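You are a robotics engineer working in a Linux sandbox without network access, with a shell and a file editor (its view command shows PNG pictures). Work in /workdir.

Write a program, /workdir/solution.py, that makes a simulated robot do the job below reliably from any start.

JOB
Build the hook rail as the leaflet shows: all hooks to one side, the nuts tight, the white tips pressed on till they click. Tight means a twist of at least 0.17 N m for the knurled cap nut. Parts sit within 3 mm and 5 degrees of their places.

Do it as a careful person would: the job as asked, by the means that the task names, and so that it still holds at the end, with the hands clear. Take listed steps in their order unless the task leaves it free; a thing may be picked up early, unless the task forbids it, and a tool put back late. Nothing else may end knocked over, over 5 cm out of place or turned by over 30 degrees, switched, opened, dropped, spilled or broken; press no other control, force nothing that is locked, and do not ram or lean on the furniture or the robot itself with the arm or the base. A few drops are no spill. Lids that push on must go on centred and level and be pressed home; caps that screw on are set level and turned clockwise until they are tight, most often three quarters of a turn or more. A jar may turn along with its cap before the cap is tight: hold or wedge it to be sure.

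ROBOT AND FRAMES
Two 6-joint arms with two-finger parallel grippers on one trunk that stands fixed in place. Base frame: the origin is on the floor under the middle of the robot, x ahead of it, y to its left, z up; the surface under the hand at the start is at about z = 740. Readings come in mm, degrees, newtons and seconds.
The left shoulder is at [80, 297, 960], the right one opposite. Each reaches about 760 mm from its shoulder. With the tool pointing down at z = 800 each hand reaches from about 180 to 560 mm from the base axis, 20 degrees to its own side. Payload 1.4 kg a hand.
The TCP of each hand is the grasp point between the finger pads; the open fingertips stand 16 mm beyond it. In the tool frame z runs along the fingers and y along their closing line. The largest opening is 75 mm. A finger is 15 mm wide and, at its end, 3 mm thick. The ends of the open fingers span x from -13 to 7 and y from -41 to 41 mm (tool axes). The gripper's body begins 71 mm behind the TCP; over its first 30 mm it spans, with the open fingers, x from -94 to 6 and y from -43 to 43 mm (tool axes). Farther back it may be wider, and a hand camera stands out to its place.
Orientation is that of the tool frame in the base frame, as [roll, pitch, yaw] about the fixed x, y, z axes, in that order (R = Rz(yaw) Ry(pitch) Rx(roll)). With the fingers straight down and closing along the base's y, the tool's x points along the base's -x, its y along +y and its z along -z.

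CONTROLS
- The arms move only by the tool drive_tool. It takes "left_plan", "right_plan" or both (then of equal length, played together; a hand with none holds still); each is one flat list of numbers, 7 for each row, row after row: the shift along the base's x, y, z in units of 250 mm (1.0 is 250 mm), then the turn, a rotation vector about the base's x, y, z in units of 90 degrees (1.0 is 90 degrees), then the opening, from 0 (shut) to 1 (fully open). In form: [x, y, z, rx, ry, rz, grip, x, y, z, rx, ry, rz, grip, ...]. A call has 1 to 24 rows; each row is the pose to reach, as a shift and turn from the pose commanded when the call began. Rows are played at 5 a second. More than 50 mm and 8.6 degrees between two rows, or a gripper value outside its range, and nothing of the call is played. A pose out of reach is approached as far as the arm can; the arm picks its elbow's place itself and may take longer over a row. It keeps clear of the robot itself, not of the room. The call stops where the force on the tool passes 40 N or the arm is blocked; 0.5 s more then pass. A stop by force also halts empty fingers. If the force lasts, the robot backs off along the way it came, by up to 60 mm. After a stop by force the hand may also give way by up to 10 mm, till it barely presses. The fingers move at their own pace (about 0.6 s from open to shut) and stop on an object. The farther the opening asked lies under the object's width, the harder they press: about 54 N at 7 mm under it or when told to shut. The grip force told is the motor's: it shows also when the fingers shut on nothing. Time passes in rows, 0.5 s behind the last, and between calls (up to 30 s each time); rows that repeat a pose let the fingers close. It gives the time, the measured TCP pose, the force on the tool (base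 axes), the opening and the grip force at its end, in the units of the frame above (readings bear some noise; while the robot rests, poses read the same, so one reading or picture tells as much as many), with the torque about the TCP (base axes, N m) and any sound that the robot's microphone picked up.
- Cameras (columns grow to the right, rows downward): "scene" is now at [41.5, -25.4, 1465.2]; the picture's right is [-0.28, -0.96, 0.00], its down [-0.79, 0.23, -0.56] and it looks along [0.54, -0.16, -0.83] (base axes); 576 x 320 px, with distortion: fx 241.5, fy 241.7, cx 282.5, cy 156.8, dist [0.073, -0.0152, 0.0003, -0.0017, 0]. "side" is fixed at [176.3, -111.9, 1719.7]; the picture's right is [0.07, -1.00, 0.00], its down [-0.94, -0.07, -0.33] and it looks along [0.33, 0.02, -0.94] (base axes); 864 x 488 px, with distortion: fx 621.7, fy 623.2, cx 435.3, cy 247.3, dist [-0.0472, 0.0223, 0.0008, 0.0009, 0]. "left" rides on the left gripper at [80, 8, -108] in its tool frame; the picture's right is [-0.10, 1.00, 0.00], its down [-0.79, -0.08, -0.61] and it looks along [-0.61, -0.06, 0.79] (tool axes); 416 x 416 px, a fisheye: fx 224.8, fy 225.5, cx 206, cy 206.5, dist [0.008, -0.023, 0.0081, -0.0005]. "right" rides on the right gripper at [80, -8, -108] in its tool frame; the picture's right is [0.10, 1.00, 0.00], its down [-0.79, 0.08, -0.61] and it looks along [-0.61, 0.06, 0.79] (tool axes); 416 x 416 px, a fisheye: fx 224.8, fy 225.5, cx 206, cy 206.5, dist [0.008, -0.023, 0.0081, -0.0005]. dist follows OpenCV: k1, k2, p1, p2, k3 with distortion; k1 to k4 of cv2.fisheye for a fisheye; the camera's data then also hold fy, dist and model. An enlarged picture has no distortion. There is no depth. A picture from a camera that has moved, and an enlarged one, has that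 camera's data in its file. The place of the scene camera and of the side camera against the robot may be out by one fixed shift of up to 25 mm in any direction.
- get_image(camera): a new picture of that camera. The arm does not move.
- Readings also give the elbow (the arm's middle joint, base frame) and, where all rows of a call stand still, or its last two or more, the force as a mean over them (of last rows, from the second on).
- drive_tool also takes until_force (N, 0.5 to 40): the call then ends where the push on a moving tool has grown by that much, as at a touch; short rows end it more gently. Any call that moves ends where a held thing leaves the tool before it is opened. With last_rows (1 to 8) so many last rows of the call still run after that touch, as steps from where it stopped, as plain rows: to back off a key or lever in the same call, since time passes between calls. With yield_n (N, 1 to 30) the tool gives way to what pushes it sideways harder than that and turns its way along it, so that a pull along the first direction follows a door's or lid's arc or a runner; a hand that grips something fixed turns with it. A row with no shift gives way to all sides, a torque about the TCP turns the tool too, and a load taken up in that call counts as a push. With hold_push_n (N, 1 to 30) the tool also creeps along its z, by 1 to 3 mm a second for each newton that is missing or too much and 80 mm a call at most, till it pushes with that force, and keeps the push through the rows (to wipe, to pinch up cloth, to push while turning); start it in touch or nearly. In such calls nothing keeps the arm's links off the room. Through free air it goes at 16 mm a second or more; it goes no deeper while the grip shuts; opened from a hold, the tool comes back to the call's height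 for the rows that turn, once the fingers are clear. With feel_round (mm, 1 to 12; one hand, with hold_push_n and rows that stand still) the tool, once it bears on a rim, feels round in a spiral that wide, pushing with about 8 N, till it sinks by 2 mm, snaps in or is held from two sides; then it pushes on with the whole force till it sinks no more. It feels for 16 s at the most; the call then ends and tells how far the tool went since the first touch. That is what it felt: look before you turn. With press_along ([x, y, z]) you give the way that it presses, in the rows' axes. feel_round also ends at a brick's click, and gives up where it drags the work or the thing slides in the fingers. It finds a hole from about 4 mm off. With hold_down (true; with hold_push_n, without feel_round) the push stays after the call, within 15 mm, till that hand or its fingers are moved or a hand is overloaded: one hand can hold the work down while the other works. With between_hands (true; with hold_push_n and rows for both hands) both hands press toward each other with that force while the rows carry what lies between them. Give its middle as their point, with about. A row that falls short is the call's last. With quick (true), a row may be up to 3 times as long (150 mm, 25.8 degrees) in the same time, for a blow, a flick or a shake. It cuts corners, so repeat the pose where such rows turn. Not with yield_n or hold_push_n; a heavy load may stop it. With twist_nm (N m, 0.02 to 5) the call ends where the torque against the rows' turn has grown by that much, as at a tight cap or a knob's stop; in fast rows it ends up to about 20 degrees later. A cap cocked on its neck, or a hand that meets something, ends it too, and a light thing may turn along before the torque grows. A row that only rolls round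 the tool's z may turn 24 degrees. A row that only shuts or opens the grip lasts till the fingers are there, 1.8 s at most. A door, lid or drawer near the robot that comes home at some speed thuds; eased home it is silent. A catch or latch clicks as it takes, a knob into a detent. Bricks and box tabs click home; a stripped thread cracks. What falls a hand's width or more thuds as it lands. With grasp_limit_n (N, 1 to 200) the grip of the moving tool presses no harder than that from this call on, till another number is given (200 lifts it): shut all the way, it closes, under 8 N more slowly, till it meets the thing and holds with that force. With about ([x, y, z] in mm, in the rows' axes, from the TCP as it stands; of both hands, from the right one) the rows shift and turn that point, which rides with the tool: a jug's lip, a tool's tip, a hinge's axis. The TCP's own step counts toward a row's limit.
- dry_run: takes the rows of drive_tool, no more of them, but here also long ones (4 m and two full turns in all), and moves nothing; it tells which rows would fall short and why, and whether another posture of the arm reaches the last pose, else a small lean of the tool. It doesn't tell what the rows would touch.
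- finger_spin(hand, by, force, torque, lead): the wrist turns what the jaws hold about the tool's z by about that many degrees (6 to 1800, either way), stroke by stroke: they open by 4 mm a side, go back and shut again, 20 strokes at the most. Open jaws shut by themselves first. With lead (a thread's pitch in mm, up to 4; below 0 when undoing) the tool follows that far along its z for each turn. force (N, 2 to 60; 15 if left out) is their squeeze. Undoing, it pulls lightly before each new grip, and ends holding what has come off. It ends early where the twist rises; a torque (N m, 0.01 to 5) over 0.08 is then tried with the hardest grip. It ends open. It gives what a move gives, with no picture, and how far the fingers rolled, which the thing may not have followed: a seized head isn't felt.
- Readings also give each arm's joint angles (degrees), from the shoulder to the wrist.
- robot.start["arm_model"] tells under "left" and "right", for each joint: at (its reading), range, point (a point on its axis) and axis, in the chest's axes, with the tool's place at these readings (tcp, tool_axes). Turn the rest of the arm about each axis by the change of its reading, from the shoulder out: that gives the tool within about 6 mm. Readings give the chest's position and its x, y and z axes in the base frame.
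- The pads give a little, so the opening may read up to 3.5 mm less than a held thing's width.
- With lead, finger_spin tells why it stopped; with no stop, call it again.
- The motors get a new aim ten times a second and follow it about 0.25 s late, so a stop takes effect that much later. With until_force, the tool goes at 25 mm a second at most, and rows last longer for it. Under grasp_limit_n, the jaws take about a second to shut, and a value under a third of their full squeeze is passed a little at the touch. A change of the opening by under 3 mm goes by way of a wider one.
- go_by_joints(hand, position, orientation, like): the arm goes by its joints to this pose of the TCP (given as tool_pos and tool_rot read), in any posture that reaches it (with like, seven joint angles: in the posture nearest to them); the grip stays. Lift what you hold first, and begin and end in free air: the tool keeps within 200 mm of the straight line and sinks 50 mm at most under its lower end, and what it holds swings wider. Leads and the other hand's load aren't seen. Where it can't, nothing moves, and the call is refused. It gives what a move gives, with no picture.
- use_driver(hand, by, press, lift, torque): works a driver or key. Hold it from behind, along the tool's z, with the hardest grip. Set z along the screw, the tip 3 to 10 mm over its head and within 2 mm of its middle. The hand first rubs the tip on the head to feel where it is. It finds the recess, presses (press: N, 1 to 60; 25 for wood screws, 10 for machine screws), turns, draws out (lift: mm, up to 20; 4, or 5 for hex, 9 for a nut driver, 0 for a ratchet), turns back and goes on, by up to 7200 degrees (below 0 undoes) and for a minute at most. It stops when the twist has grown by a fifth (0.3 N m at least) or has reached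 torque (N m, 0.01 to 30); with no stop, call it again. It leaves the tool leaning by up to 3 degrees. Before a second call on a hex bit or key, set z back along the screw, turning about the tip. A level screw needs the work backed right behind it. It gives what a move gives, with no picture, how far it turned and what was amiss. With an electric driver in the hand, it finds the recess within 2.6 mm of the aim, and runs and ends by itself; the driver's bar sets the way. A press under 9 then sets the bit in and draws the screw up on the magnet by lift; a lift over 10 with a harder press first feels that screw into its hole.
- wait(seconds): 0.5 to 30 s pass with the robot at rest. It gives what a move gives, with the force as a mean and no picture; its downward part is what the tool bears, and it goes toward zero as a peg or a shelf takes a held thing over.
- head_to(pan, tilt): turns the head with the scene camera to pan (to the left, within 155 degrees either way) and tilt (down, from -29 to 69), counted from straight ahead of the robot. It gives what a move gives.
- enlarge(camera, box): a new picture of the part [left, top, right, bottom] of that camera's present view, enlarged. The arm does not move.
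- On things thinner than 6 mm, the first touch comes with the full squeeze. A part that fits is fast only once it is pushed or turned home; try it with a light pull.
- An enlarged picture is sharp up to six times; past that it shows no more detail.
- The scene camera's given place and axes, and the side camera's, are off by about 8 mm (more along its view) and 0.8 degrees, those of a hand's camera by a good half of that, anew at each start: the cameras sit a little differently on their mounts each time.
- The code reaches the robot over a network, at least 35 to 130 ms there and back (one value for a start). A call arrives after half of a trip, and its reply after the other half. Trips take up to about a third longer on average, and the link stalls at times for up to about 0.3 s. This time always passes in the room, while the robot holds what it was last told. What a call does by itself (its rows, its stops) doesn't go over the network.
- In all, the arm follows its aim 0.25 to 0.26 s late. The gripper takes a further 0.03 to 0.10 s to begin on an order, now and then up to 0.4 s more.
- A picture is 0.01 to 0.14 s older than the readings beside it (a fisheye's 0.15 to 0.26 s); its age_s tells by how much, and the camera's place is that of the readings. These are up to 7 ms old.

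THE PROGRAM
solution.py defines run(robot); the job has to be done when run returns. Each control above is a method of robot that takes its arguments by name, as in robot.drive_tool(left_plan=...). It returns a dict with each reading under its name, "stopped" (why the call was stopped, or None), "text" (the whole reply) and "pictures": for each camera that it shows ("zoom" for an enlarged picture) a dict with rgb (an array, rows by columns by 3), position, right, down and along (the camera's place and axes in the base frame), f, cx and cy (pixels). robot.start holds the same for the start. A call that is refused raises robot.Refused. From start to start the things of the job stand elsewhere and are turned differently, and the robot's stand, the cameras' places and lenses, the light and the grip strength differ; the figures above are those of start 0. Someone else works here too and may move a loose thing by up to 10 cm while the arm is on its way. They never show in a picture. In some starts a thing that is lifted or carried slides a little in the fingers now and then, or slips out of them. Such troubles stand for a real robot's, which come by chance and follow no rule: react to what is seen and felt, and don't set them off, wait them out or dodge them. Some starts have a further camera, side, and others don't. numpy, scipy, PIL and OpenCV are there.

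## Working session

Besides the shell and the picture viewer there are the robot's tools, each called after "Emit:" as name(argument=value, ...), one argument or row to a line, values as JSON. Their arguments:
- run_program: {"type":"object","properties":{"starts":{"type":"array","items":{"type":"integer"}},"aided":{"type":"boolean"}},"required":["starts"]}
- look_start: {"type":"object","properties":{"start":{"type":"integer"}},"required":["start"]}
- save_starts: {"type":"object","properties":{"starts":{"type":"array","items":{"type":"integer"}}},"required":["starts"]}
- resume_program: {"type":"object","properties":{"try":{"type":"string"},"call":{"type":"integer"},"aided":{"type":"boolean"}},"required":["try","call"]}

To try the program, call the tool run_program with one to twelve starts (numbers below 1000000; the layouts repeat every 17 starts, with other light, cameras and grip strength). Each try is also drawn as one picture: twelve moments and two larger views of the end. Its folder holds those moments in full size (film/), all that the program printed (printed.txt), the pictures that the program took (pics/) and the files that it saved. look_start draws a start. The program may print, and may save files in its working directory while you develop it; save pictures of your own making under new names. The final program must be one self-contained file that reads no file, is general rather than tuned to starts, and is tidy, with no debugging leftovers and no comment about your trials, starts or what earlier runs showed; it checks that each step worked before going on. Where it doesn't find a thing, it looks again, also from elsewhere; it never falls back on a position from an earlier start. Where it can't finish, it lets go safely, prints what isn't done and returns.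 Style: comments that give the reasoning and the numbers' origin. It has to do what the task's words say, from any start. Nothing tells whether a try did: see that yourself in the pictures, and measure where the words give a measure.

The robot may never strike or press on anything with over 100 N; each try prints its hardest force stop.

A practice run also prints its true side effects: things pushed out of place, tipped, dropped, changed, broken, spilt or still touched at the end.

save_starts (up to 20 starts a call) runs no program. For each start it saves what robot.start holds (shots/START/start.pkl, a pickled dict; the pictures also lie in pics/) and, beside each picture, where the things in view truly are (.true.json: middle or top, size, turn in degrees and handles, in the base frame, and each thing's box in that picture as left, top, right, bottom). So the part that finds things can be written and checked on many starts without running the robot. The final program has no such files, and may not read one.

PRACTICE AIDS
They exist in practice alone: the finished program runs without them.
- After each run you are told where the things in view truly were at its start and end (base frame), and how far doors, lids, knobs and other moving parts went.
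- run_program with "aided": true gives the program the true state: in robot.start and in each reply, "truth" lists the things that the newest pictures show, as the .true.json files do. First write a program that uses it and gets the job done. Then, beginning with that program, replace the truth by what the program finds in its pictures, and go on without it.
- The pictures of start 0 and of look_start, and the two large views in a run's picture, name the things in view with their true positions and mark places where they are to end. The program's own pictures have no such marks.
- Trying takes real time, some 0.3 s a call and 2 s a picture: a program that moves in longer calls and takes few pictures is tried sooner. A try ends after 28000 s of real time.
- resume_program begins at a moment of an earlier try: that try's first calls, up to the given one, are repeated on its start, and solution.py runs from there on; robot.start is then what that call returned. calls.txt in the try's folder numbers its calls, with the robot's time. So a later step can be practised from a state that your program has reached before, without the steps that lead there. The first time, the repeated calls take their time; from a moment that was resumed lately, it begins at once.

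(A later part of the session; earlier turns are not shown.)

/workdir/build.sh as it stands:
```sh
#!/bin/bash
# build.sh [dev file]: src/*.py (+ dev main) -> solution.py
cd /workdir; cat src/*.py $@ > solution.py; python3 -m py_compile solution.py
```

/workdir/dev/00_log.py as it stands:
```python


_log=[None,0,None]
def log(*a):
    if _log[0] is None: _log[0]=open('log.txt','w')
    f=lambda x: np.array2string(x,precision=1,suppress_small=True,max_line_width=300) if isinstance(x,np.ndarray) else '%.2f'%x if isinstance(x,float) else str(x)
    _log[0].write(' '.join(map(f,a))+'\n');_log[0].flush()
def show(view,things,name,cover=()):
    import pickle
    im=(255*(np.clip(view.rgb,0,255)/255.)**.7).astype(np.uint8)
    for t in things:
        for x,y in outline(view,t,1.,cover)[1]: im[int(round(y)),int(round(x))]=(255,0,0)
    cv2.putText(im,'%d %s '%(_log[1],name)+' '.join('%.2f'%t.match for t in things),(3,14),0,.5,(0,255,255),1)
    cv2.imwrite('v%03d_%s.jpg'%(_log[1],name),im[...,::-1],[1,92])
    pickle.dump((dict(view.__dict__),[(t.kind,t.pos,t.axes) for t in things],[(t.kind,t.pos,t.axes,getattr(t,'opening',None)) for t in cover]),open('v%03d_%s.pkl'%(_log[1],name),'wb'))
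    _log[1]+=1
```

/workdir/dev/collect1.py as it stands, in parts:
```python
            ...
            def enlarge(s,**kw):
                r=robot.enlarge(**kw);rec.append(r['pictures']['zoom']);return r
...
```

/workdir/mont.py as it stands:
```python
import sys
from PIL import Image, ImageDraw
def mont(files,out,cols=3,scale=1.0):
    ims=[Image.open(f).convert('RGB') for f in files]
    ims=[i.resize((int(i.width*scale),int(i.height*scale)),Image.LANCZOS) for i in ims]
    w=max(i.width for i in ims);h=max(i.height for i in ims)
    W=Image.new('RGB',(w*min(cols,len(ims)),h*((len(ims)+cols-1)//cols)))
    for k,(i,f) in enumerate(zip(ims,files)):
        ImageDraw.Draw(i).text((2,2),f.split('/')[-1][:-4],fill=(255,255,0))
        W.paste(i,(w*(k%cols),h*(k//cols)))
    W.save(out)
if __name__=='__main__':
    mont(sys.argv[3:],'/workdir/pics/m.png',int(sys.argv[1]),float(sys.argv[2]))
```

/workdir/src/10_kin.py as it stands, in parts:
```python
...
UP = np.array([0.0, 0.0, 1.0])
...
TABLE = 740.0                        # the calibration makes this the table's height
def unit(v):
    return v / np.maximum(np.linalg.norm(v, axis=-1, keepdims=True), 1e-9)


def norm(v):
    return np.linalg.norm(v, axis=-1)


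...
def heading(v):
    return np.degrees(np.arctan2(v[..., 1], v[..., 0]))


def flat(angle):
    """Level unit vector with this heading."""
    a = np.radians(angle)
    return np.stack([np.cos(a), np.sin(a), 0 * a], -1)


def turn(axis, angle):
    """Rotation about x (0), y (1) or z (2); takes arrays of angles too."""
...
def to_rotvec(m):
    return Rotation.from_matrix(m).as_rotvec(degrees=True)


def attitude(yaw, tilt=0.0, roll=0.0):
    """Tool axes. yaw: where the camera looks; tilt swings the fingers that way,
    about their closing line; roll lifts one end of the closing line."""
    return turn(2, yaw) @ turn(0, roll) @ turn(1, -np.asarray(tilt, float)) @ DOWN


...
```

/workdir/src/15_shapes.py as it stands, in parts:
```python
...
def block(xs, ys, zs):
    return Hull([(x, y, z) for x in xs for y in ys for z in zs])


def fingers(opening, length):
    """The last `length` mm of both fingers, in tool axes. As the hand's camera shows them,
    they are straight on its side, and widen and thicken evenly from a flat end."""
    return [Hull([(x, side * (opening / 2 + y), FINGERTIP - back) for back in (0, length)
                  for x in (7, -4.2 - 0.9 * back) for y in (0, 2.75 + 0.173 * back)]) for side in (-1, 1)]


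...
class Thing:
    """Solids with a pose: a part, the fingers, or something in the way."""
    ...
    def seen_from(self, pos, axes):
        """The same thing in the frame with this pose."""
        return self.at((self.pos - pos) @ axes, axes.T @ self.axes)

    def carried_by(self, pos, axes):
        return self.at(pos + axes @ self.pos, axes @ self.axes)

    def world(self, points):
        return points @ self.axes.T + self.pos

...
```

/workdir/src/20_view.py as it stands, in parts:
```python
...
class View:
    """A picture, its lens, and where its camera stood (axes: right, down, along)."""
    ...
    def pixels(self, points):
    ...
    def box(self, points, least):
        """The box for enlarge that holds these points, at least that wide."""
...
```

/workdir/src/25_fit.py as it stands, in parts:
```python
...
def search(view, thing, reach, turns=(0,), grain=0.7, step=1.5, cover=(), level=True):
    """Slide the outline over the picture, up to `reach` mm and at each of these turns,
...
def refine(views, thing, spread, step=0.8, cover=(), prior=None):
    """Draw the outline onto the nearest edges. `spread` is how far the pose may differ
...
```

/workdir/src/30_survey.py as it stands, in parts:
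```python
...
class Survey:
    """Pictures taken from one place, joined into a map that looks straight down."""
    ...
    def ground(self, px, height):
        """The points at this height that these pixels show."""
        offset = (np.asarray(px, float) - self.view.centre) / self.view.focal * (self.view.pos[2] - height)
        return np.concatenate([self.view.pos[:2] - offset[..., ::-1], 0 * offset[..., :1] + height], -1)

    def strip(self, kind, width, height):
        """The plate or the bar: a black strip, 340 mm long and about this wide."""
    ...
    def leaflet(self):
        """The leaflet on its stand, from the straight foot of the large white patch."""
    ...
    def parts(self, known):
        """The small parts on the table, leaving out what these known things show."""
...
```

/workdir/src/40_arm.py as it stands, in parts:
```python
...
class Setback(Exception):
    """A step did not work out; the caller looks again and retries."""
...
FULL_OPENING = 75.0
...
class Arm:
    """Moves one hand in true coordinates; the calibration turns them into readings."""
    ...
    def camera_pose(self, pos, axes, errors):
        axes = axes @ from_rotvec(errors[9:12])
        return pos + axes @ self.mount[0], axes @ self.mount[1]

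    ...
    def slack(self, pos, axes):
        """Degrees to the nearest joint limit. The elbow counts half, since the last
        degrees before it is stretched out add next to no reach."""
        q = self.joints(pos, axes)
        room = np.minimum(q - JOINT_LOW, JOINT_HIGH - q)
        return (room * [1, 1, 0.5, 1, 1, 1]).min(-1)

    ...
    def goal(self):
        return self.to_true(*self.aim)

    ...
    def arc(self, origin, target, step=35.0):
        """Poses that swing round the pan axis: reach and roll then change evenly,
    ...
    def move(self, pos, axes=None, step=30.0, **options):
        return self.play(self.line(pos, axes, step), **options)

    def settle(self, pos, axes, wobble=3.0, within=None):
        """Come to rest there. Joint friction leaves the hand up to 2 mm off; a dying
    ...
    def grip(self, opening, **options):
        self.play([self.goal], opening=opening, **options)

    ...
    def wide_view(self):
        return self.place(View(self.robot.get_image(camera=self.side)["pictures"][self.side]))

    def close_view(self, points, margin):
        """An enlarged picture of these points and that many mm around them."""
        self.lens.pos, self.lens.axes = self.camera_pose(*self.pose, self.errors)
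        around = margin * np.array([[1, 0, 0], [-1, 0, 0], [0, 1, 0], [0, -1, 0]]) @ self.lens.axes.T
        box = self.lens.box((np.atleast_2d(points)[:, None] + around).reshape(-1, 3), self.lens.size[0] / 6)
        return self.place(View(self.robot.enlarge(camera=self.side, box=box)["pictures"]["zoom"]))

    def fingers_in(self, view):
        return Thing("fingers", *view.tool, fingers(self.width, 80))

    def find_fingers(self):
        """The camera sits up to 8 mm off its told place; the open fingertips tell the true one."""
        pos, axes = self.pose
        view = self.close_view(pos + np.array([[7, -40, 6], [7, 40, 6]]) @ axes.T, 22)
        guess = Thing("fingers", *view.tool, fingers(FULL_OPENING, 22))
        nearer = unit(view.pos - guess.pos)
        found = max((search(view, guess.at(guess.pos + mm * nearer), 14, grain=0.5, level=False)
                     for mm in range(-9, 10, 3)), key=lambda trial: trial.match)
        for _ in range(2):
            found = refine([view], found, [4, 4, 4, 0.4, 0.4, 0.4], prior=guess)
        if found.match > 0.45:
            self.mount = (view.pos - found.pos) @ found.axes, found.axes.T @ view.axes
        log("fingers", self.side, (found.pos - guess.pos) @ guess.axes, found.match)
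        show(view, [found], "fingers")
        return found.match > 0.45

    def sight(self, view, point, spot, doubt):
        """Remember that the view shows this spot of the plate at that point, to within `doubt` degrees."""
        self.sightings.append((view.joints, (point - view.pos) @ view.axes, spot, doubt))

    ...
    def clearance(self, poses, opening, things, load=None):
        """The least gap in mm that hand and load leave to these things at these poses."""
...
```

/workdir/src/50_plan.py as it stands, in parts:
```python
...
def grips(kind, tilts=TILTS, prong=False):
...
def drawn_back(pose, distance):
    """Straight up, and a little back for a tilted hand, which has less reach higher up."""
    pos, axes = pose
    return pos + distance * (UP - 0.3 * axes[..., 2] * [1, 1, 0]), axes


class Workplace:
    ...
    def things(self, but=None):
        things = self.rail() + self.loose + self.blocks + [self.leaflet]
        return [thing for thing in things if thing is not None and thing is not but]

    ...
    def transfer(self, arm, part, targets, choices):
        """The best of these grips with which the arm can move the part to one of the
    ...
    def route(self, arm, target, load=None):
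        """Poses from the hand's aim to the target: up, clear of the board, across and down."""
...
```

```bash
cd /workdir && cat > src/60_job.py <<'E'


# ---------------------------------------------------------------- finding and fetching

# Hand poses for the calibration: stud, yaw against the arm's own direction, tilt, and the
# TCP's height over the stud. They differ in each wrist joint, to tell the errors apart.
TEST_POSES = dict(right=[(2, 0, 0, 90), (3, 0, 0, 35), (3, 70, 5, 45), (2, -60, 5, 45), (1, 0, 30, 40),
                         (0, 0, 22, 35), (2, 0, -10, 40)],
                  left=[(0, 0, 15, 110), (0, 35, 25, 50), (0, -20, 35, 40)])
STUD_SPOT = 50.0 * UP        # in the stud's bright thread, which is what a fit goes by


class Hands(Workplace):
    """Finds things with the cameras, takes them up and sets them down."""

    def __init__(self, robot):
        super().__init__()
        self.robot = robot
        self.right, self.left = Arm(robot, "right"), Arm(robot, "left")
        self.head_error = None

    def travel(self, arm, target, load=None, opening=None):
        if arm.play(self.route(arm, target, load), opening=opening):
            raise Setback("the %s hand was stopped on its way" % arm.side)

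    def park(self, arm):
        """Out to its own side, clear of the other arm and of the head camera's view."""
        outward = 85.0 * np.sign(arm.base[1])
        target = arm.base * [1, 1, 0] + flat(outward) * 260 + UP * 1020, attitude(outward)
        if norm(arm.goal[0] - target[0]) > 60:
            arm.play(self.route(arm, target) if self.plate else arm.arc(arm.goal, target))

    def survey(self):
        """Map the table with the head camera."""
        self.park(self.left)
        self.park(self.right)
        self.robot.head_to(pan=-12, tilt=60)          # the middle of the tiles
        lens = View(self.robot.get_image(camera="scene")["pictures"]["scene"])
        boxes = [lens.box(np.array([(x, y, z) for x in xs for y in ys for z in (TABLE, TABLE + 20)]), 96)
                 for xs in TILE_XS for ys in TILE_YS]
        tiles = [View(self.robot.enlarge(camera="scene", box=box)["pictures"]["zoom"]) for box in boxes]
        if self.head_error is None:
            plate = Survey(tiles).strip("plate", 62, TABLE)
            if plate is None:
                raise Setback("the wall plate is not in sight")
            self.head_error = plate.pos[2] - TABLE
        for tile in tiles:
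            tile.pos = tile.pos - UP * self.head_error
        self.map = Survey(tiles)
        level = lambda thing, height: thing.at(self.map.ground(self.map.view.pixels(thing.pos), height))
        self.plate = level(self.map.strip("plate", 62, TABLE), TABLE)
        bar = level(self.map.strip("bar", 33, BAR_LIES), BAR_LIES)
        self.blocks = [Thing("blocks", bar.pos, bar.axes, [block((-28, 28), (y - 8, y + 8), (-14, 0)) for y in (-85, 85)])]
        self.leaflet = self.map.leaflet()
        self.loose = [bar]
        self.loose += self.map.parts(self.things())
        log("survey", [(p.kind, p.pos[:2].round().tolist()) for p in self.loose], self.plate.pos)

    def look(self, arm, thing, reach, spread, turns=(0,), but=None, level=True, cover=()):
        """Find the thing in an enlarged picture, within `reach` mm of where it is expected."""
        view = arm.close_view(thing.skin, reach + 4)
        cover = [arm.fingers_in(view), *cover] + [other for other in self.things(but) if other.kind != "plate"
                                                  and other.gap(np.array([thing.pos, view.pos])).min() < 120]
        rough = search(view, thing, reach, turns, grain=0.5, cover=cover, level=level)
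        found = refine([view], rough, spread, cover=cover, prior=rough if reach > 8 else thing)
        found.view = view
        show(view, [found], thing.kind, cover)
        return found

    def calibrate(self, arm):
        """Look at the studs from several sides, and work out from that where the hand truly is."""
        play = 8.0 if arm is self.right else 0.5
        surveyed, arm.sightings = self.plate, []
        if arm is self.left:
            arm.errors[6:9] = self.right.errors[6:9]
        for number, (index, yaw, tilt, height) in enumerate(TEST_POSES[arm.side]):
            pos = self.plate.world(STUD_PLACES[index]) + UP * (STUD_TOP + height)
            outward = unit((pos - arm.base) * [1, 1, 0])
            axes = attitude(heading(outward) + yaw, tilt)
            poses = [(pos - mm * outward, axes) for mm in range(60 * (number == 0), 300, 10)]
            pose = next((pose for pose in poses if arm.slack(*pose) > 12
                         and arm.clearance([pose], FULL_OPENING, self.things()) > 15), None)
            if pose is None:
                continue
            self.travel(arm, pose, opening=FULL_OPENING)
            arm.settle(*pose)
            if number == 0:
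                arm.find_fingers()
                # The studs are all alike, so first the plate's ends have to tell which is which.
                view = arm.wide_view()
                rough = search(view, self.plate, 70, range(-6, 7, 2), grain=1.5, step=3, cover=[arm.fingers_in(view)])
                show(view, [rough], "plate")
                for spot in STUD_PLACES[[0, 3]] + STUD_SPOT:
                    arm.sight(view, rough.world(spot), spot, 1.5)
                self.plate = arm.calibrate(surveyed, play)
            eye, lens_axes = arm.camera_pose(*arm.pose, arm.errors)
            for place in STUD_PLACES:
                stud = Thing("stud", self.plate.world(place))
                top = stud.world(STUD_SPOT)
                if unit(top - eye) @ lens_axes[:, 2] > 0.7 and arm.sees(top):
                    found = self.look(arm, stud, 14, [3, 3, 1, 2, 2, 0])
                    if found.match > 0.35:
                        arm.sight(found.view, found.world(STUD_SPOT), place + STUD_SPOT, 0.12)
            self.plate = arm.calibrate(surveyed, play)
            log("cal", number, len(arm.sightings), arm.errors, self.plate.pos, norm(arm.fit.fun[:3 * len(arm.sightings)].reshape(-1, 3)))

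    def take(self, arm, grip, part, known):
        """Pick up the part; gives its pose in the hand."""
        hook = part.kind == "hook"
        self.travel(arm, drawn_back(grip.on(part), HOVER), opening=grip.opening)
        arm.settle(*drawn_back(grip.on(part), HOVER))
        part = self.look(arm, part, 18, [3, 3, 3, 0, 0, 3 * hook], range(-8, 9, 2) if hook else (0,), but=known)
        log("look1", part.kind, part.pos - known.pos, part.match)
        arm.settle(*drawn_back(grip.on(part), 24))
        again = self.look(arm, part, 4, [2, 2, 2, 0, 0, 2 * hook], but=known)
        log("look2", again.pos - part.pos, again.match)
        part = again
        pos, axes = grip.on(part)
        stop = arm.move(*drawn_back((pos, axes), 3), step=8, until_force=12)
        arm.settle(pos, axes, wobble=1.5, within=0.6)
        log("down", stop, arm.pose[0] - pos, arm.force)
        again = self.look(arm, part, 3, [2, 2, 2, 0, 0, 2 * hook], but=known)
        log("look3", again.pos - part.pos, again.match)
        arm.grip(0)
        log("shut", arm.width, arm.force)
        load = part.seen_from(*arm.pose)
        self.loose.remove(known)
        arm.settle(*drawn_back((pos, axes), HOVER))
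        again = self.look(arm, load.carried_by(*arm.pose), 4, [2, 2, 2, 2, 2, 2 * hook], level=False)
        new = again.seen_from(*again.view.tool)
        log("held", arm.width, new.pos - load.pos, to_rotvec(new.axes @ load.axes.T), again.match)
        return new
E
python3 - <<'E'
s=open('src/40_arm.py').read()
s=s.replace('''    def find_fingers(self):''','''    def sees(self, point, cover=()):
        """Whether the camera's line of sight to there is free of the fingers and these things."""
        ray = np.linspace(point, self.camera_pose(*self.pose, self.errors)[0], 80)
        return all(thing.gap(ray).min() > 6 for thing in [Thing("fingers", *self.pose, fingers(self.width, 80)), *cover])

    def find_fingers(self):''')
open('src/40_arm.py','w').write(s)
E
cat > dev/e1.py <<'E'

def run(robot):
    J=Hands(robot);J.survey();R=J.right
    J.calibrate(R)
    for kind,tilts in (('spacer',[0]),('nut',[0]),('tip',[0]),('hook',[0]),('spacer',[30,44]),('nut',[30,44]),('tip',[25,35]),('hook',[20,30])):
        for part in sorted([p for p in J.loose if p.kind==kind],key=lambda p:abs(norm((p.pos-R.base)[:2])-380-4*tilts[0])):
            r=J.transfer(R,part,[(0,part)],grips(kind,tilts))
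            if r: break
        if not r: continue
        g,a,b=r;log('==',kind,g.tilt,a.yaw+g.turned,part.pos,R.reply['time_s'])
        load=J.take(R,g,a,part)
        p,ax=R.goal
        st=R.move(p-UP*30,step=10);st=R.move(p-UP*55,step=5,until_force=6)
        log('touch',st,load.carried_by(*R.pose).pos)
        J.loose.append(load.carried_by(*R.pose));J.loose[-1]=J.loose[-1].at(J.loose[-1].pos*[1,1,0]+UP*TABLE,turn(2,J.loose[-1].yaw))
        R.grip(g.opening);R.move(*drawn_back(R.goal,HOVER))
    J.park(R);J.calibrate(J.left)
E
./build.sh dev/00_log.py dev/e1.py
```

```text
(no output)
```

Emit:
run_program(
  starts=[0,7,14],
)

```text
start 0: the program ran to its end; ended at 277 s after 188 calls; force stops 0; side effects: none; picture: runs/008_start0/film.png
truly, at the start (base frame, mm): wall plate middle [487.0, -138.0, 768.0], turned -90.0 degrees; face bar middle [575.0, -70.0, 757.0], turned -81.0 degrees; rail spacer middle [523.0, 303.0, 748.0], turned -119.0 degrees; rail hook middle [403.0, -452.0, 760.0], turned -122.0 degrees; rail spacer middle [493.0, 129.0, 748.0], turned 161.0 degrees; rail hook middle [586.0, -410.0, 760.0], turned -82.0 degrees; rail spacer middle [556.0, 154.0, 748.0], turned 39.0 degrees; rail hook middle [341.0, -45.0, 760.0], turned -179.0 degrees; rail spacer middle [620.0, 281.0, 748.0], turned 179.0 degrees; rail hook middle [467.0, -377.0, 760.0], turned 100.0 degrees; knurled cap nut middle [711.0, 160.0, 751.0], turned 44.0 degrees; hook tip middle [293.0, -337.0, 748.0], turned 42.0 degrees; knurled cap nut middle [448.0, 168.0, 751.0], turned 7.0 degrees; hook tip middle [377.0, -276.0, 748.0], turned -166.0 degrees; knurled cap nut middle [443.0, 219.0, 751.0], turned 146.0 degrees; hook tip middle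 [276.0, 68.0, 748.0], turned -169.0 degrees
truly, at the end (base frame, mm): wall plate middle [487.0, -138.0, 768.0], turned -90.0 degrees; face bar middle [575.0, -70.0, 757.0], turned -81.0 degrees; rail spacer middle [523.0, 303.0, 748.0], turned -119.0 degrees; rail hook middle [403.0, -452.0, 760.0], turned -122.0 degrees; rail spacer middle [486.0, 124.0, 748.0], turned 158.0 degrees; rail hook middle [586.0, -410.0, 760.0], turned -82.0 degrees; rail spacer middle [556.0, 154.0, 748.0], turned 39.0 degrees; rail hook middle [344.0, -45.0, 760.0], turned -176.0 degrees; rail spacer middle [620.0, 281.0, 748.0], turned 179.0 degrees; rail hook middle [468.0, -378.0, 760.0], turned 101.0 degrees; knurled cap nut middle [711.0, 160.0, 751.0], turned 44.0 degrees; hook tip middle [293.0, -337.0, 748.0], turned 42.0 degrees; knurled cap nut middle [448.0, 168.0, 751.0], turned 7.0 degrees; hook tip middle [376.0, -278.0, 748.0], turned -166.0 degrees; knurled cap nut middle [443.0, 219.0, 751.0], turned 146.0 degrees; hook tip middle [273.0, 62.0, 748.0], turned -167.0 degrees

start 7: the program ran to its end; ended at 288 s after 204 calls; force stops 0; side effects: none; picture: runs/008_start7/film.png
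truly, at the start (base frame, mm): wall plate middle [439.0, -187.0, 768.0], turned -91.0 degrees; face bar middle [552.0, -133.0, 757.0], turned -98.0 degrees; rail spacer middle [285.0, 80.0, 748.0], turned -88.0 degrees; rail hook middle [316.0, -360.0, 760.0], turned -102.0 degrees; rail spacer middle [410.0, 49.0, 748.0], turned 75.0 degrees; rail hook middle [602.0, -395.0, 760.0], turned -178.0 degrees; rail spacer middle [324.0, -95.0, 748.0], turned 61.0 degrees; rail hook middle [538.0, -461.0, 760.0], turned 177.0 degrees; rail spacer middle [453.0, 137.0, 748.0], turned 60.0 degrees; rail hook middle [428.0, -456.0, 760.0], turned 26.0 degrees; knurled cap nut middle [503.0, 139.0, 751.0], turned 61.0 degrees; hook tip middle [376.0, 201.0, 748.0], turned -30.0 degrees; knurled cap nut middle [417.0, 194.0, 751.0], turned -112.0 degrees; hook tip middle [282.0, -179.0, 748.0], turned -48.0 degrees; knurled cap nut middle [337.0, -174.0, 751.0], turned 161.0 degrees; hook tip middle [310.0, -265.0, 748.0], turned 158.0 degrees
truly, at the end (base frame, mm): wall plate middle [439.0, -187.0, 768.0], turned -91.0 degrees; face bar middle [552.0, -133.0, 757.0], turned -98.0 degrees; rail spacer middle [284.0, 81.0, 748.0], turned -88.0 degrees; rail hook middle [316.0, -360.0, 760.0], turned -102.0 degrees; rail spacer middle [407.0, 45.0, 748.0], turned 74.0 degrees; rail hook middle [602.0, -395.0, 760.0], turned -178.0 degrees; rail spacer middle [324.0, -95.0, 748.0], turned 61.0 degrees; rail hook middle [538.0, -457.0, 760.0], turned 178.0 degrees; rail spacer middle [453.0, 137.0, 748.0], turned 60.0 degrees; rail hook middle [428.0, -454.0, 760.0], turned 26.0 degrees; knurled cap nut middle [503.0, 139.0, 751.0], turned 61.0 degrees; hook tip middle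 [376.0, 201.0, 748.0], turned -30.0 degrees; knurled cap nut middle [413.0, 187.0, 751.0], turned -112.0 degrees; hook tip middle [282.0, -179.0, 748.0], turned -48.0 degrees; knurled cap nut middle [335.0, -172.0, 751.0], turned 161.0 degrees; hook tip middle [310.0, -265.0, 748.0], turned 158.0 degrees

start 14: the program ran to its end; ended at 302 s after 203 calls; force stops 0; side effects: none; picture: runs/008_start14/film.png
truly, at the start (base frame, mm): wall plate middle [463.0, -57.0, 768.0], turned -102.0 degrees; face bar middle [571.0, -100.0, 757.0], turned -91.0 degrees; rail spacer middle [628.0, -33.0, 748.0], turned 17.0 degrees; rail hook middle [685.0, -364.0, 760.0], turned 8.0 degrees; rail spacer middle [453.0, 155.0, 748.0], turned 111.0 degrees; rail hook middle [450.0, -442.0, 760.0], turned 129.0 degrees; rail spacer middle [282.0, -15.0, 748.0], turned -28.0 degrees; rail hook middle [500.0, -287.0, 760.0], turned -138.0 degrees; rail spacer middle [495.0, 227.0, 748.0], turned -118.0 degrees; rail hook middle [521.0, -535.0, 760.0], turned 120.0 degrees; knurled cap nut middle [541.0, 153.0, 751.0], turned -153.0 degrees; hook tip middle [412.0, -295.0, 748.0], turned 36.0 degrees; knurled cap nut middle [395.0, 144.0, 751.0], turned 90.0 degrees; hook tip middle [328.0, -157.0, 748.0], turned 130.0 degrees; knurled cap nut middle [617.0, 221.0, 751.0], turned -63.0 degrees; hook tip middle [310.0, -254.0, 748.0], turned -49.0 degrees
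truly, at the end (base frame, mm): wall plate middle [463.0, -57.0, 768.0], turned -102.0 degrees; face bar middle [571.0, -100.0, 757.0], turned -91.0 degrees; rail spacer middle [628.0, -33.0, 748.0], turned 17.0 degrees; rail hook middle [685.0, -364.0, 760.0], turned 8.0 degrees; rail spacer middle [451.0, 153.0, 748.0], turned 129.0 degrees; rail hook middle [541.0, -441.0, 760.0], turned 104.0 degrees; rail spacer middle [282.0, -15.0, 748.0], turned -28.0 degrees; rail hook middle [497.0, -283.0, 760.0], turned -137.0 degrees; rail spacer middle [495.0, 227.0, 748.0], turned -118.0 degrees; rail hook middle [521.0, -535.0, 760.0], turned 120.0 degrees; knurled cap nut middle [541.0, 153.0, 751.0], turned -153.0 degrees; hook tip middle [406.0, -294.0, 748.0], turned 37.0 degrees; knurled cap nut middle [389.0, 137.0, 751.0], turned 90.0 degrees; hook tip middle [328.0, -157.0, 748.0], turned 130.0 degrees; knurled cap nut middle [617.0, 221.0, 751.0], turned -63.0 degrees; hook tip middle [310.0, -254.0, 748.0], turned -49.0 degrees
```

```bash
cd /workdir && grep -v survey runs/008_start0/log.txt | cut -c1-200; grep -v survey runs/008_start14/log.txt | grep -E "==|look|held|shut|fing" | cut -c1-120 | paste -sd' ' | sed 's/==/\n==/g'; ls runs/008_start0/*.jpg | wc -l; python3 mont.py 8 .55 $(ls runs/008_start0/v*.jpg | grep -v -E "stud|plate|fing")
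```

```text
fingers right [-4.1 -2.1 -6.1] 0.39
cal 0 5 [ 0.1  0.2 -0.  -1.8 -0.   1.5 13.3  1.7 -2.4 -0.  -0.  -0.1  0.1 -0.  -0. ] [ 512.6 -134.9  740. ] [0.9 0.7 0.8 1.7 1.2]
cal 1 8 [ 0.3 -0.2 -0.  -2.6 -1.9 -0.2  5.7  6.3 -2.4  0.1 -0.3  0.   0.4 -0.  -0. ] [ 513.9 -135.7  740. ] [0.9 0.7 2.1 2.6 0.5 1.1 0.5 1.1]
cal 2 12 [-0.   0.2  0.3 -0.9 -1.2  1.8 20.   8.3 -3.5 -0.6  0.6 -0.6  0.3 -0.2 -0.1] [ 511.6 -136.   740. ] [1.2 0.7 4.5 1.2 2.3 1.8 2.3 1.7 2.  1.9 2.8 4.3]
cal 3 14 [ 0.1  0.1 -0.4 -1.7 -1.3  0.7 13.5  6.8 -4.3 -0.7  1.1 -1.   0.7 -0.2 -0.4] [ 512.6 -135.8  740. ] [1.  0.6 3.4 2.7 3.4 2.1 2.2 1.1 2.6 1.4 2.7 4.5 0.9 2.3]
cal 4 17 [-0.1  0.3  0.5 -1.2 -0.8  1.6 20.6  8.  -2.4 -0.5  1.1 -1.2  0.4 -0.3  0.2] [ 511.5 -135.9  740. ] [1.2 0.7 4.2 2.  3.4 2.4 2.  0.8 2.5 1.2 2.3 4.2 2.2 2.8 1.3 0.9 0.7]
cal 5 19 [-0.1  0.4  0.1 -0.7 -0.8  1.2 22.   7.5  0.1 -0.5  1.1 -1.2  1.  -0.2  0.2] [ 511.2 -135.9  740. ] [1.2 0.7 4.4 1.6 3.  2.5 2.1 0.6 2.3 1.3 2.5 4.3 2.7 3.  1.5 0.9 0.7 0.6 1.8]
cal 6 20 [-0.1  0.3 -0.2 -0.4 -1.1  1.3 21.9  8.1 -1.4 -0.7  0.9 -1.1  1.  -0.2  0.4] [ 511.3 -136.   740. ] [1.2 0.7 4.4 1.4 2.6 2.5 2.1 0.6 2.4 1.4 2.7 4.5 3.  3.1 1.4 0.9 0.7 0.5 1.6 1.3]
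== nut 0 170.00 [342.4 161.3 740. ] 63.90
look1 nut [-6.3 -1.2 -1.5] 0.48
look2 [-1.   0.2 -2.7] 0.62
down None [ 0.3 -0.3  0. ] [1.2 0.8 0.3]
look3 [-0.7  0.2 -1.6] 0.72
shut 20.20 [-0.4  0.  -0.5]
held 20.20 [ 0.4 -1.   1.3] [-0.2 -0.7 -0. ] 0.73
touch stopped in row 6 (right hand): the force on the tool changed by as much as was asked; the commanded pose now lies on the row's line, as far along as the tool got [337.  161.6 734.1]
== tip 0 -0.00 [ 402. -273.  740.] 92.90
look1 tip [ 0.6  0.2 -0.6] 0.95
look2 [ 0.4 -0.7 -0.1] 0.93
down None [-0.3  0.4 -0.2] [-1.4  0.9  1. ]
look3 [-0.1  0.5  0. ] 0.85
shut 13.40 [ 0.9 -0.1  0. ]
held 13.40 [-0.5 -0.9  1. ] [-0.8 -0.9 -0. ] 0.95
touch stopped in row 6 (right hand): the force on the tool changed by as much as was asked; the commanded pose now lies on the row's line, as far along as the tool got [ 402.8 -275.4  737.6]
== hook 0 89.67 [369.6 -57.9 740. ] 124.50
look1 hook [-4.1  3.3 -1.6] 0.64
look2 [-0.1  0.7 -0.3] 0.61
down None [-0.4 -0.3  0. ] [ 0.3  0.5 -1.5]
look3 [-0.6  1.  -0.3] 0.60
shut 0.00 [-0.1 -0.6  0.1]
held 0.00 [3.6 0.5 1.3] [ 0.1 -0.8  0.3] 0.23
touch stopped in row 6 (right hand): the force on the tool changed by as much as was asked; the commanded pose now lies on the row's line, as far along as the tool got [365.5 -58.9 736.1]
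== spacer 30 40.00 [522.1 134.4 740. ] 153.40
look1 spacer [-5.2 -3.3 -3.6] 0.75
look2 [ 0.2  0.6 -0.5] 0.73
down None [-0.1  0.3 -0.8] [-0.3 -1.7 -0.9]
look3 [ 2.1 -1.5  0. ] 0.80
shut 17.60 [-2.5 -3.1 -0.2]
held 17.40 [-1.5 -1.8  1.5] [-0.4  0.4  0.2] 0.80
touch stopped in row 5 (right hand): the force on the tool changed by as much as was asked; the commanded pose now lies on the row's line, as far along as the tool got [511.7 126.7 735.6]
== nut 30 60.01 [337.  161.6 740. ] 177.10
look1 nut [ 4.4 -0.   0.1] 0.56
look2 [ 1.2  0.6 -0.5] 0.60
down None [-0.4  0.2  0.2] [-1.8 -2.2  0.6]
look3 [ 0.6 -0.3 -1. ] 0.60
shut 20.40 [1.2 2.3 0.2]
held 20.40 [-0.2 -1.5  0.8] [-0.5  0.6  0.4] 0.66
touch stopped in row 6 (right hand): the force on the tool changed by as much as was asked; the commanded pose now lies on the row's line, as far along as the tool got [341.3 156.1 738.8]
== tip 25 60.00 [302.5  73.1 740. ] 200.00
look1 tip [-1.3  2.6 -1. ] 0.72
look2 [ 0.5 -0.5  0.4] 0.71
down None [0.1 0.3 0.1] [0.2 0.2 1. ]
look3 [ 0.1 -0.2 -0.3] 0.85
shut 13.40 [-0.1  0.4  1.6]
held 13.40 [ 0.5 -1.4  0.4] [-0.5  0.2  0.2] 0.86
touch stopped in row 6 (right hand): the force on the tool changed by as much as was asked; the commanded pose now lies on the row's line, as far along as the tool got [299.6  68.2 738.8]
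== hook 20 8.71 [ 475.4 -376.2  740. ] 224.30
look1 hook [ 0.1 -1.  -0.7] 0.63
look2 [ 0.3  0.1 -0.2] 0.59
down None [-0.4 -0.3  0.5] [-0.4  0.2 -0.1]
look3 [-0.3  0.7  0.4] 0.67
shut 0.00 [ 0.6 -0.5  0.8]
held 0.00 [-0.1  0.1  0.6] [ 0.2 -0.  -0.2] 0.11
touch stopped in row 6 (right hand): the force on the tool changed by as much as was asked; the commanded pose now lies on the row's line, as far along as the tool got [ 470.5 -378.4  738.8]
fingers left [10.  -0.7 -6.8] 0.41
cal 0 4 [ 0.1 -0.1 -0.2 -0.9  2.1 -0.5 18.2  2.2  1.  -0.1  0.   0.  -0.  -0.  -0. ] [ 511.3 -136.   740. ] [0.9 0.5 0.1 0.5]
cal 1 6 [ 1.1  0.5  0.   1.1 -1.8 -1.7 43.2 -1.9  4.   0.  -0.7  0.1  0.6 -0.1  0.1] [ 511.2 -136.   740. ] [0.9 0.5 1.8 1.4 2.2 3.5]
cal 2 7 [ 0.3 -0.1  0.6  0.9  2.1 -0.  25.5 -4.7 10.7  0.1 -1.4  0.2  0.2 -0.2  0.4] [ 511.2 -136.   740. ] [0.9 0.6 0.8 0.5 1.2 7.2 3. ]
fingers right [ 4.9  5.6 -2.8] 0.46 
== spacer 0 50.00 [278.7 -19.8 740. ] 67.30 look1 spacer [2.4 3.2 1.7] 0.75 look2 [ 0.1  0.1 -0.2] 0.77 look3 [-0.1 -0.9  0.4] 0.81 shut 18.30 [-0.1 -1.7  0.5] held 18.30 [-0.4  0.2  0.6] [-0.5 -0.9  0. ] 0.74 
== nut 0 40.00 [ 302.4 -115.7  740. ] 90.10 look1 nut [ 0.5  1.7 -2. ] 0.59 look2 [-0.  -0.3  0.8] 0.68 look3 [-0.5  1.1 -0.1] 0.74 shut 20.30 [-0.2 -0.3  0. ] held 20.30 [-1.3  1.3  1.4] [-0.6  0.1  0. ] 0.73 
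== tip 0 -0.00 [ 409.  -299.4  740. ] 115.30 look1 tip [-1.7  1.3 -0.2] 0.96 look2 [ 0.5 -0.2  0.1] 0.91 look3 [-0.5  1.1  0.5] 0.80 shut 13.60 [-0.2 -0.1  0.7] held 13.60 [-0.6  1.1  1.6] [-0.8 -0.4  0. ] 1.00 
== hook 0 40.46 [ 435.6 -457.1  740. ] 141.30 look1 hook [14.9 -0.9  0. ] 0.00 look2 [0.  0.2 0.1] 0.00 look3 [0.1 0.1 0.1] 0.00 shut 0.00 [-2.9  0.2  1.3] held 0.00 [-1.   1.9 -0.5] [ 0.2  0.4 -0. ] 0.02 
== spacer 30 50.00 [448.8 150.4 740. ] 165.50 look1 spacer [ 5.7  0.7 -0.3] 0.73 look2 [-0.9 -0.1  0.1] 0.81 look3 [-0.4  0.4 -0. ] 0.74 shut 18.60 [ 1.3 -0.2  1.4] held 18.60 [-3.4  0.6  1.1] [-0.4  1.6  0.2] 0.77 
== nut 30 50.00 [391.9 139.8 740. ] 191.90 look1 nut [4.8 3.  0.1] 0.49 look2 [-0.5  0.5 -0.2] 0.58 look3 [-0.5 -0.9  0.1] 0.56 shut 20.60 [-1.9 -2.9  0.2] held 20.60 [-1.   1.  -0.5] [-1.1 -0.6  0.6] 0.71 
== tip 25 -0.21 [ 408.9 -298.3  740. ] 215.70 look1 tip [-1.3  0.4 -2.1] 0.96 look2 [ 1.2 -0.5 -0.2] 0.80 look3 [ 0.9  0.8 -0.2] 0.88 shut 13.60 [-0.8  0.7 -0.9] held 13.60 [-2.5  0.9  1.6] [ 0.4  2.2 -0.1] 1.00 
== hook 20 309.63 [ 508.7 -303.6  740. ] 243.10 look1 hook [-2.4 -0.8 -0.5] 0.58 look2 [-0.3  1.  -0.6] 0.61 look3 [ 0.9 -0.4 -0.6] 0.57 shut 18.80 [ 0.4 -0.3 -0.1] held 18.80 [-1.3  0.9  0.5] [-0.4  0.1 -0.3] 0.61 fingers left [-3.2  2.1  4.7] 0.43
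55
```

View /workdir/pics/m.png

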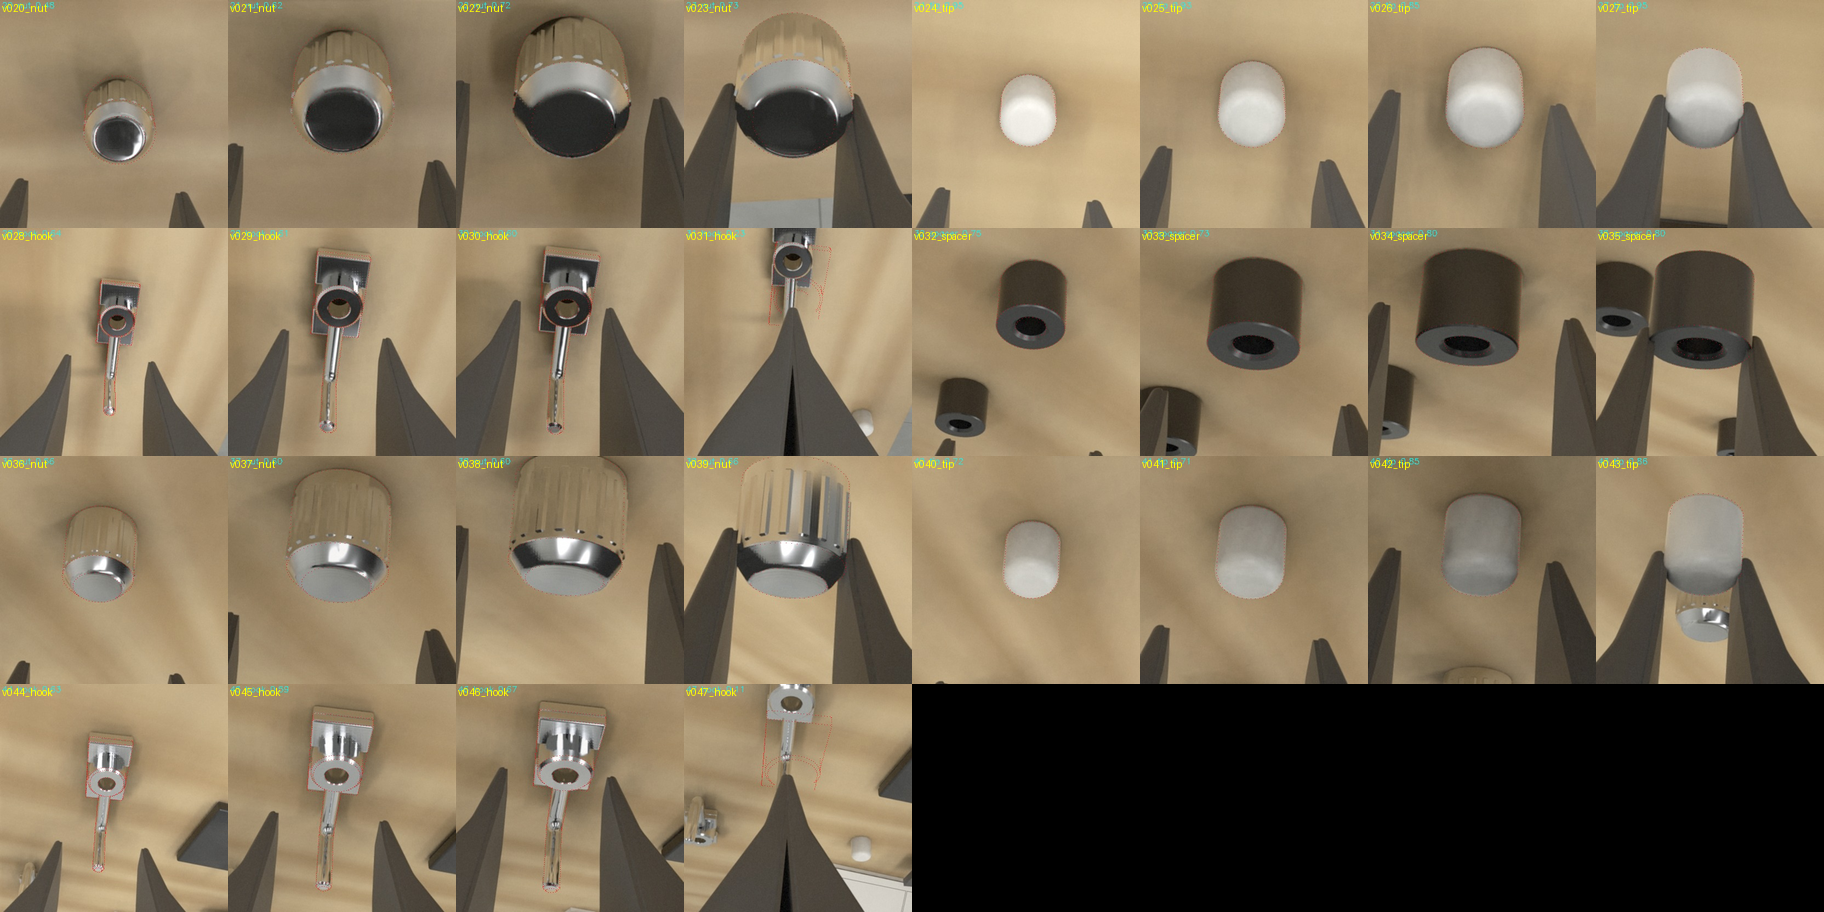

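```bash
cd /workdir && python3 mont.py 4 1 runs/008_start0/v*fingers.jpg runs/008_start14/v*fingers.jpg  runs/008_start0/v0{30,45,38,34}*.jpg $(ls runs/008_start7/v*hook.jpg | sed -n '2p;4p;6p;8p'); grep fingers runs/008*/log.txt
```

```text
runs/008_start0/log.txt:fingers right [-4.1 -2.1 -6.1] 0.39
runs/008_start0/log.txt:fingers left [10.  -0.7 -6.8] 0.41
runs/008_start14/log.txt:fingers right [ 4.9  5.6 -2.8] 0.46
runs/008_start14/log.txt:fingers left [-3.2  2.1  4.7] 0.43
runs/008_start7/log.txt:fingers right [ 1.6  2.8 -3.2] 0.51
runs/008_start7/log.txt:fingers left [-3.6  1.8 -0.1] 0.44
```

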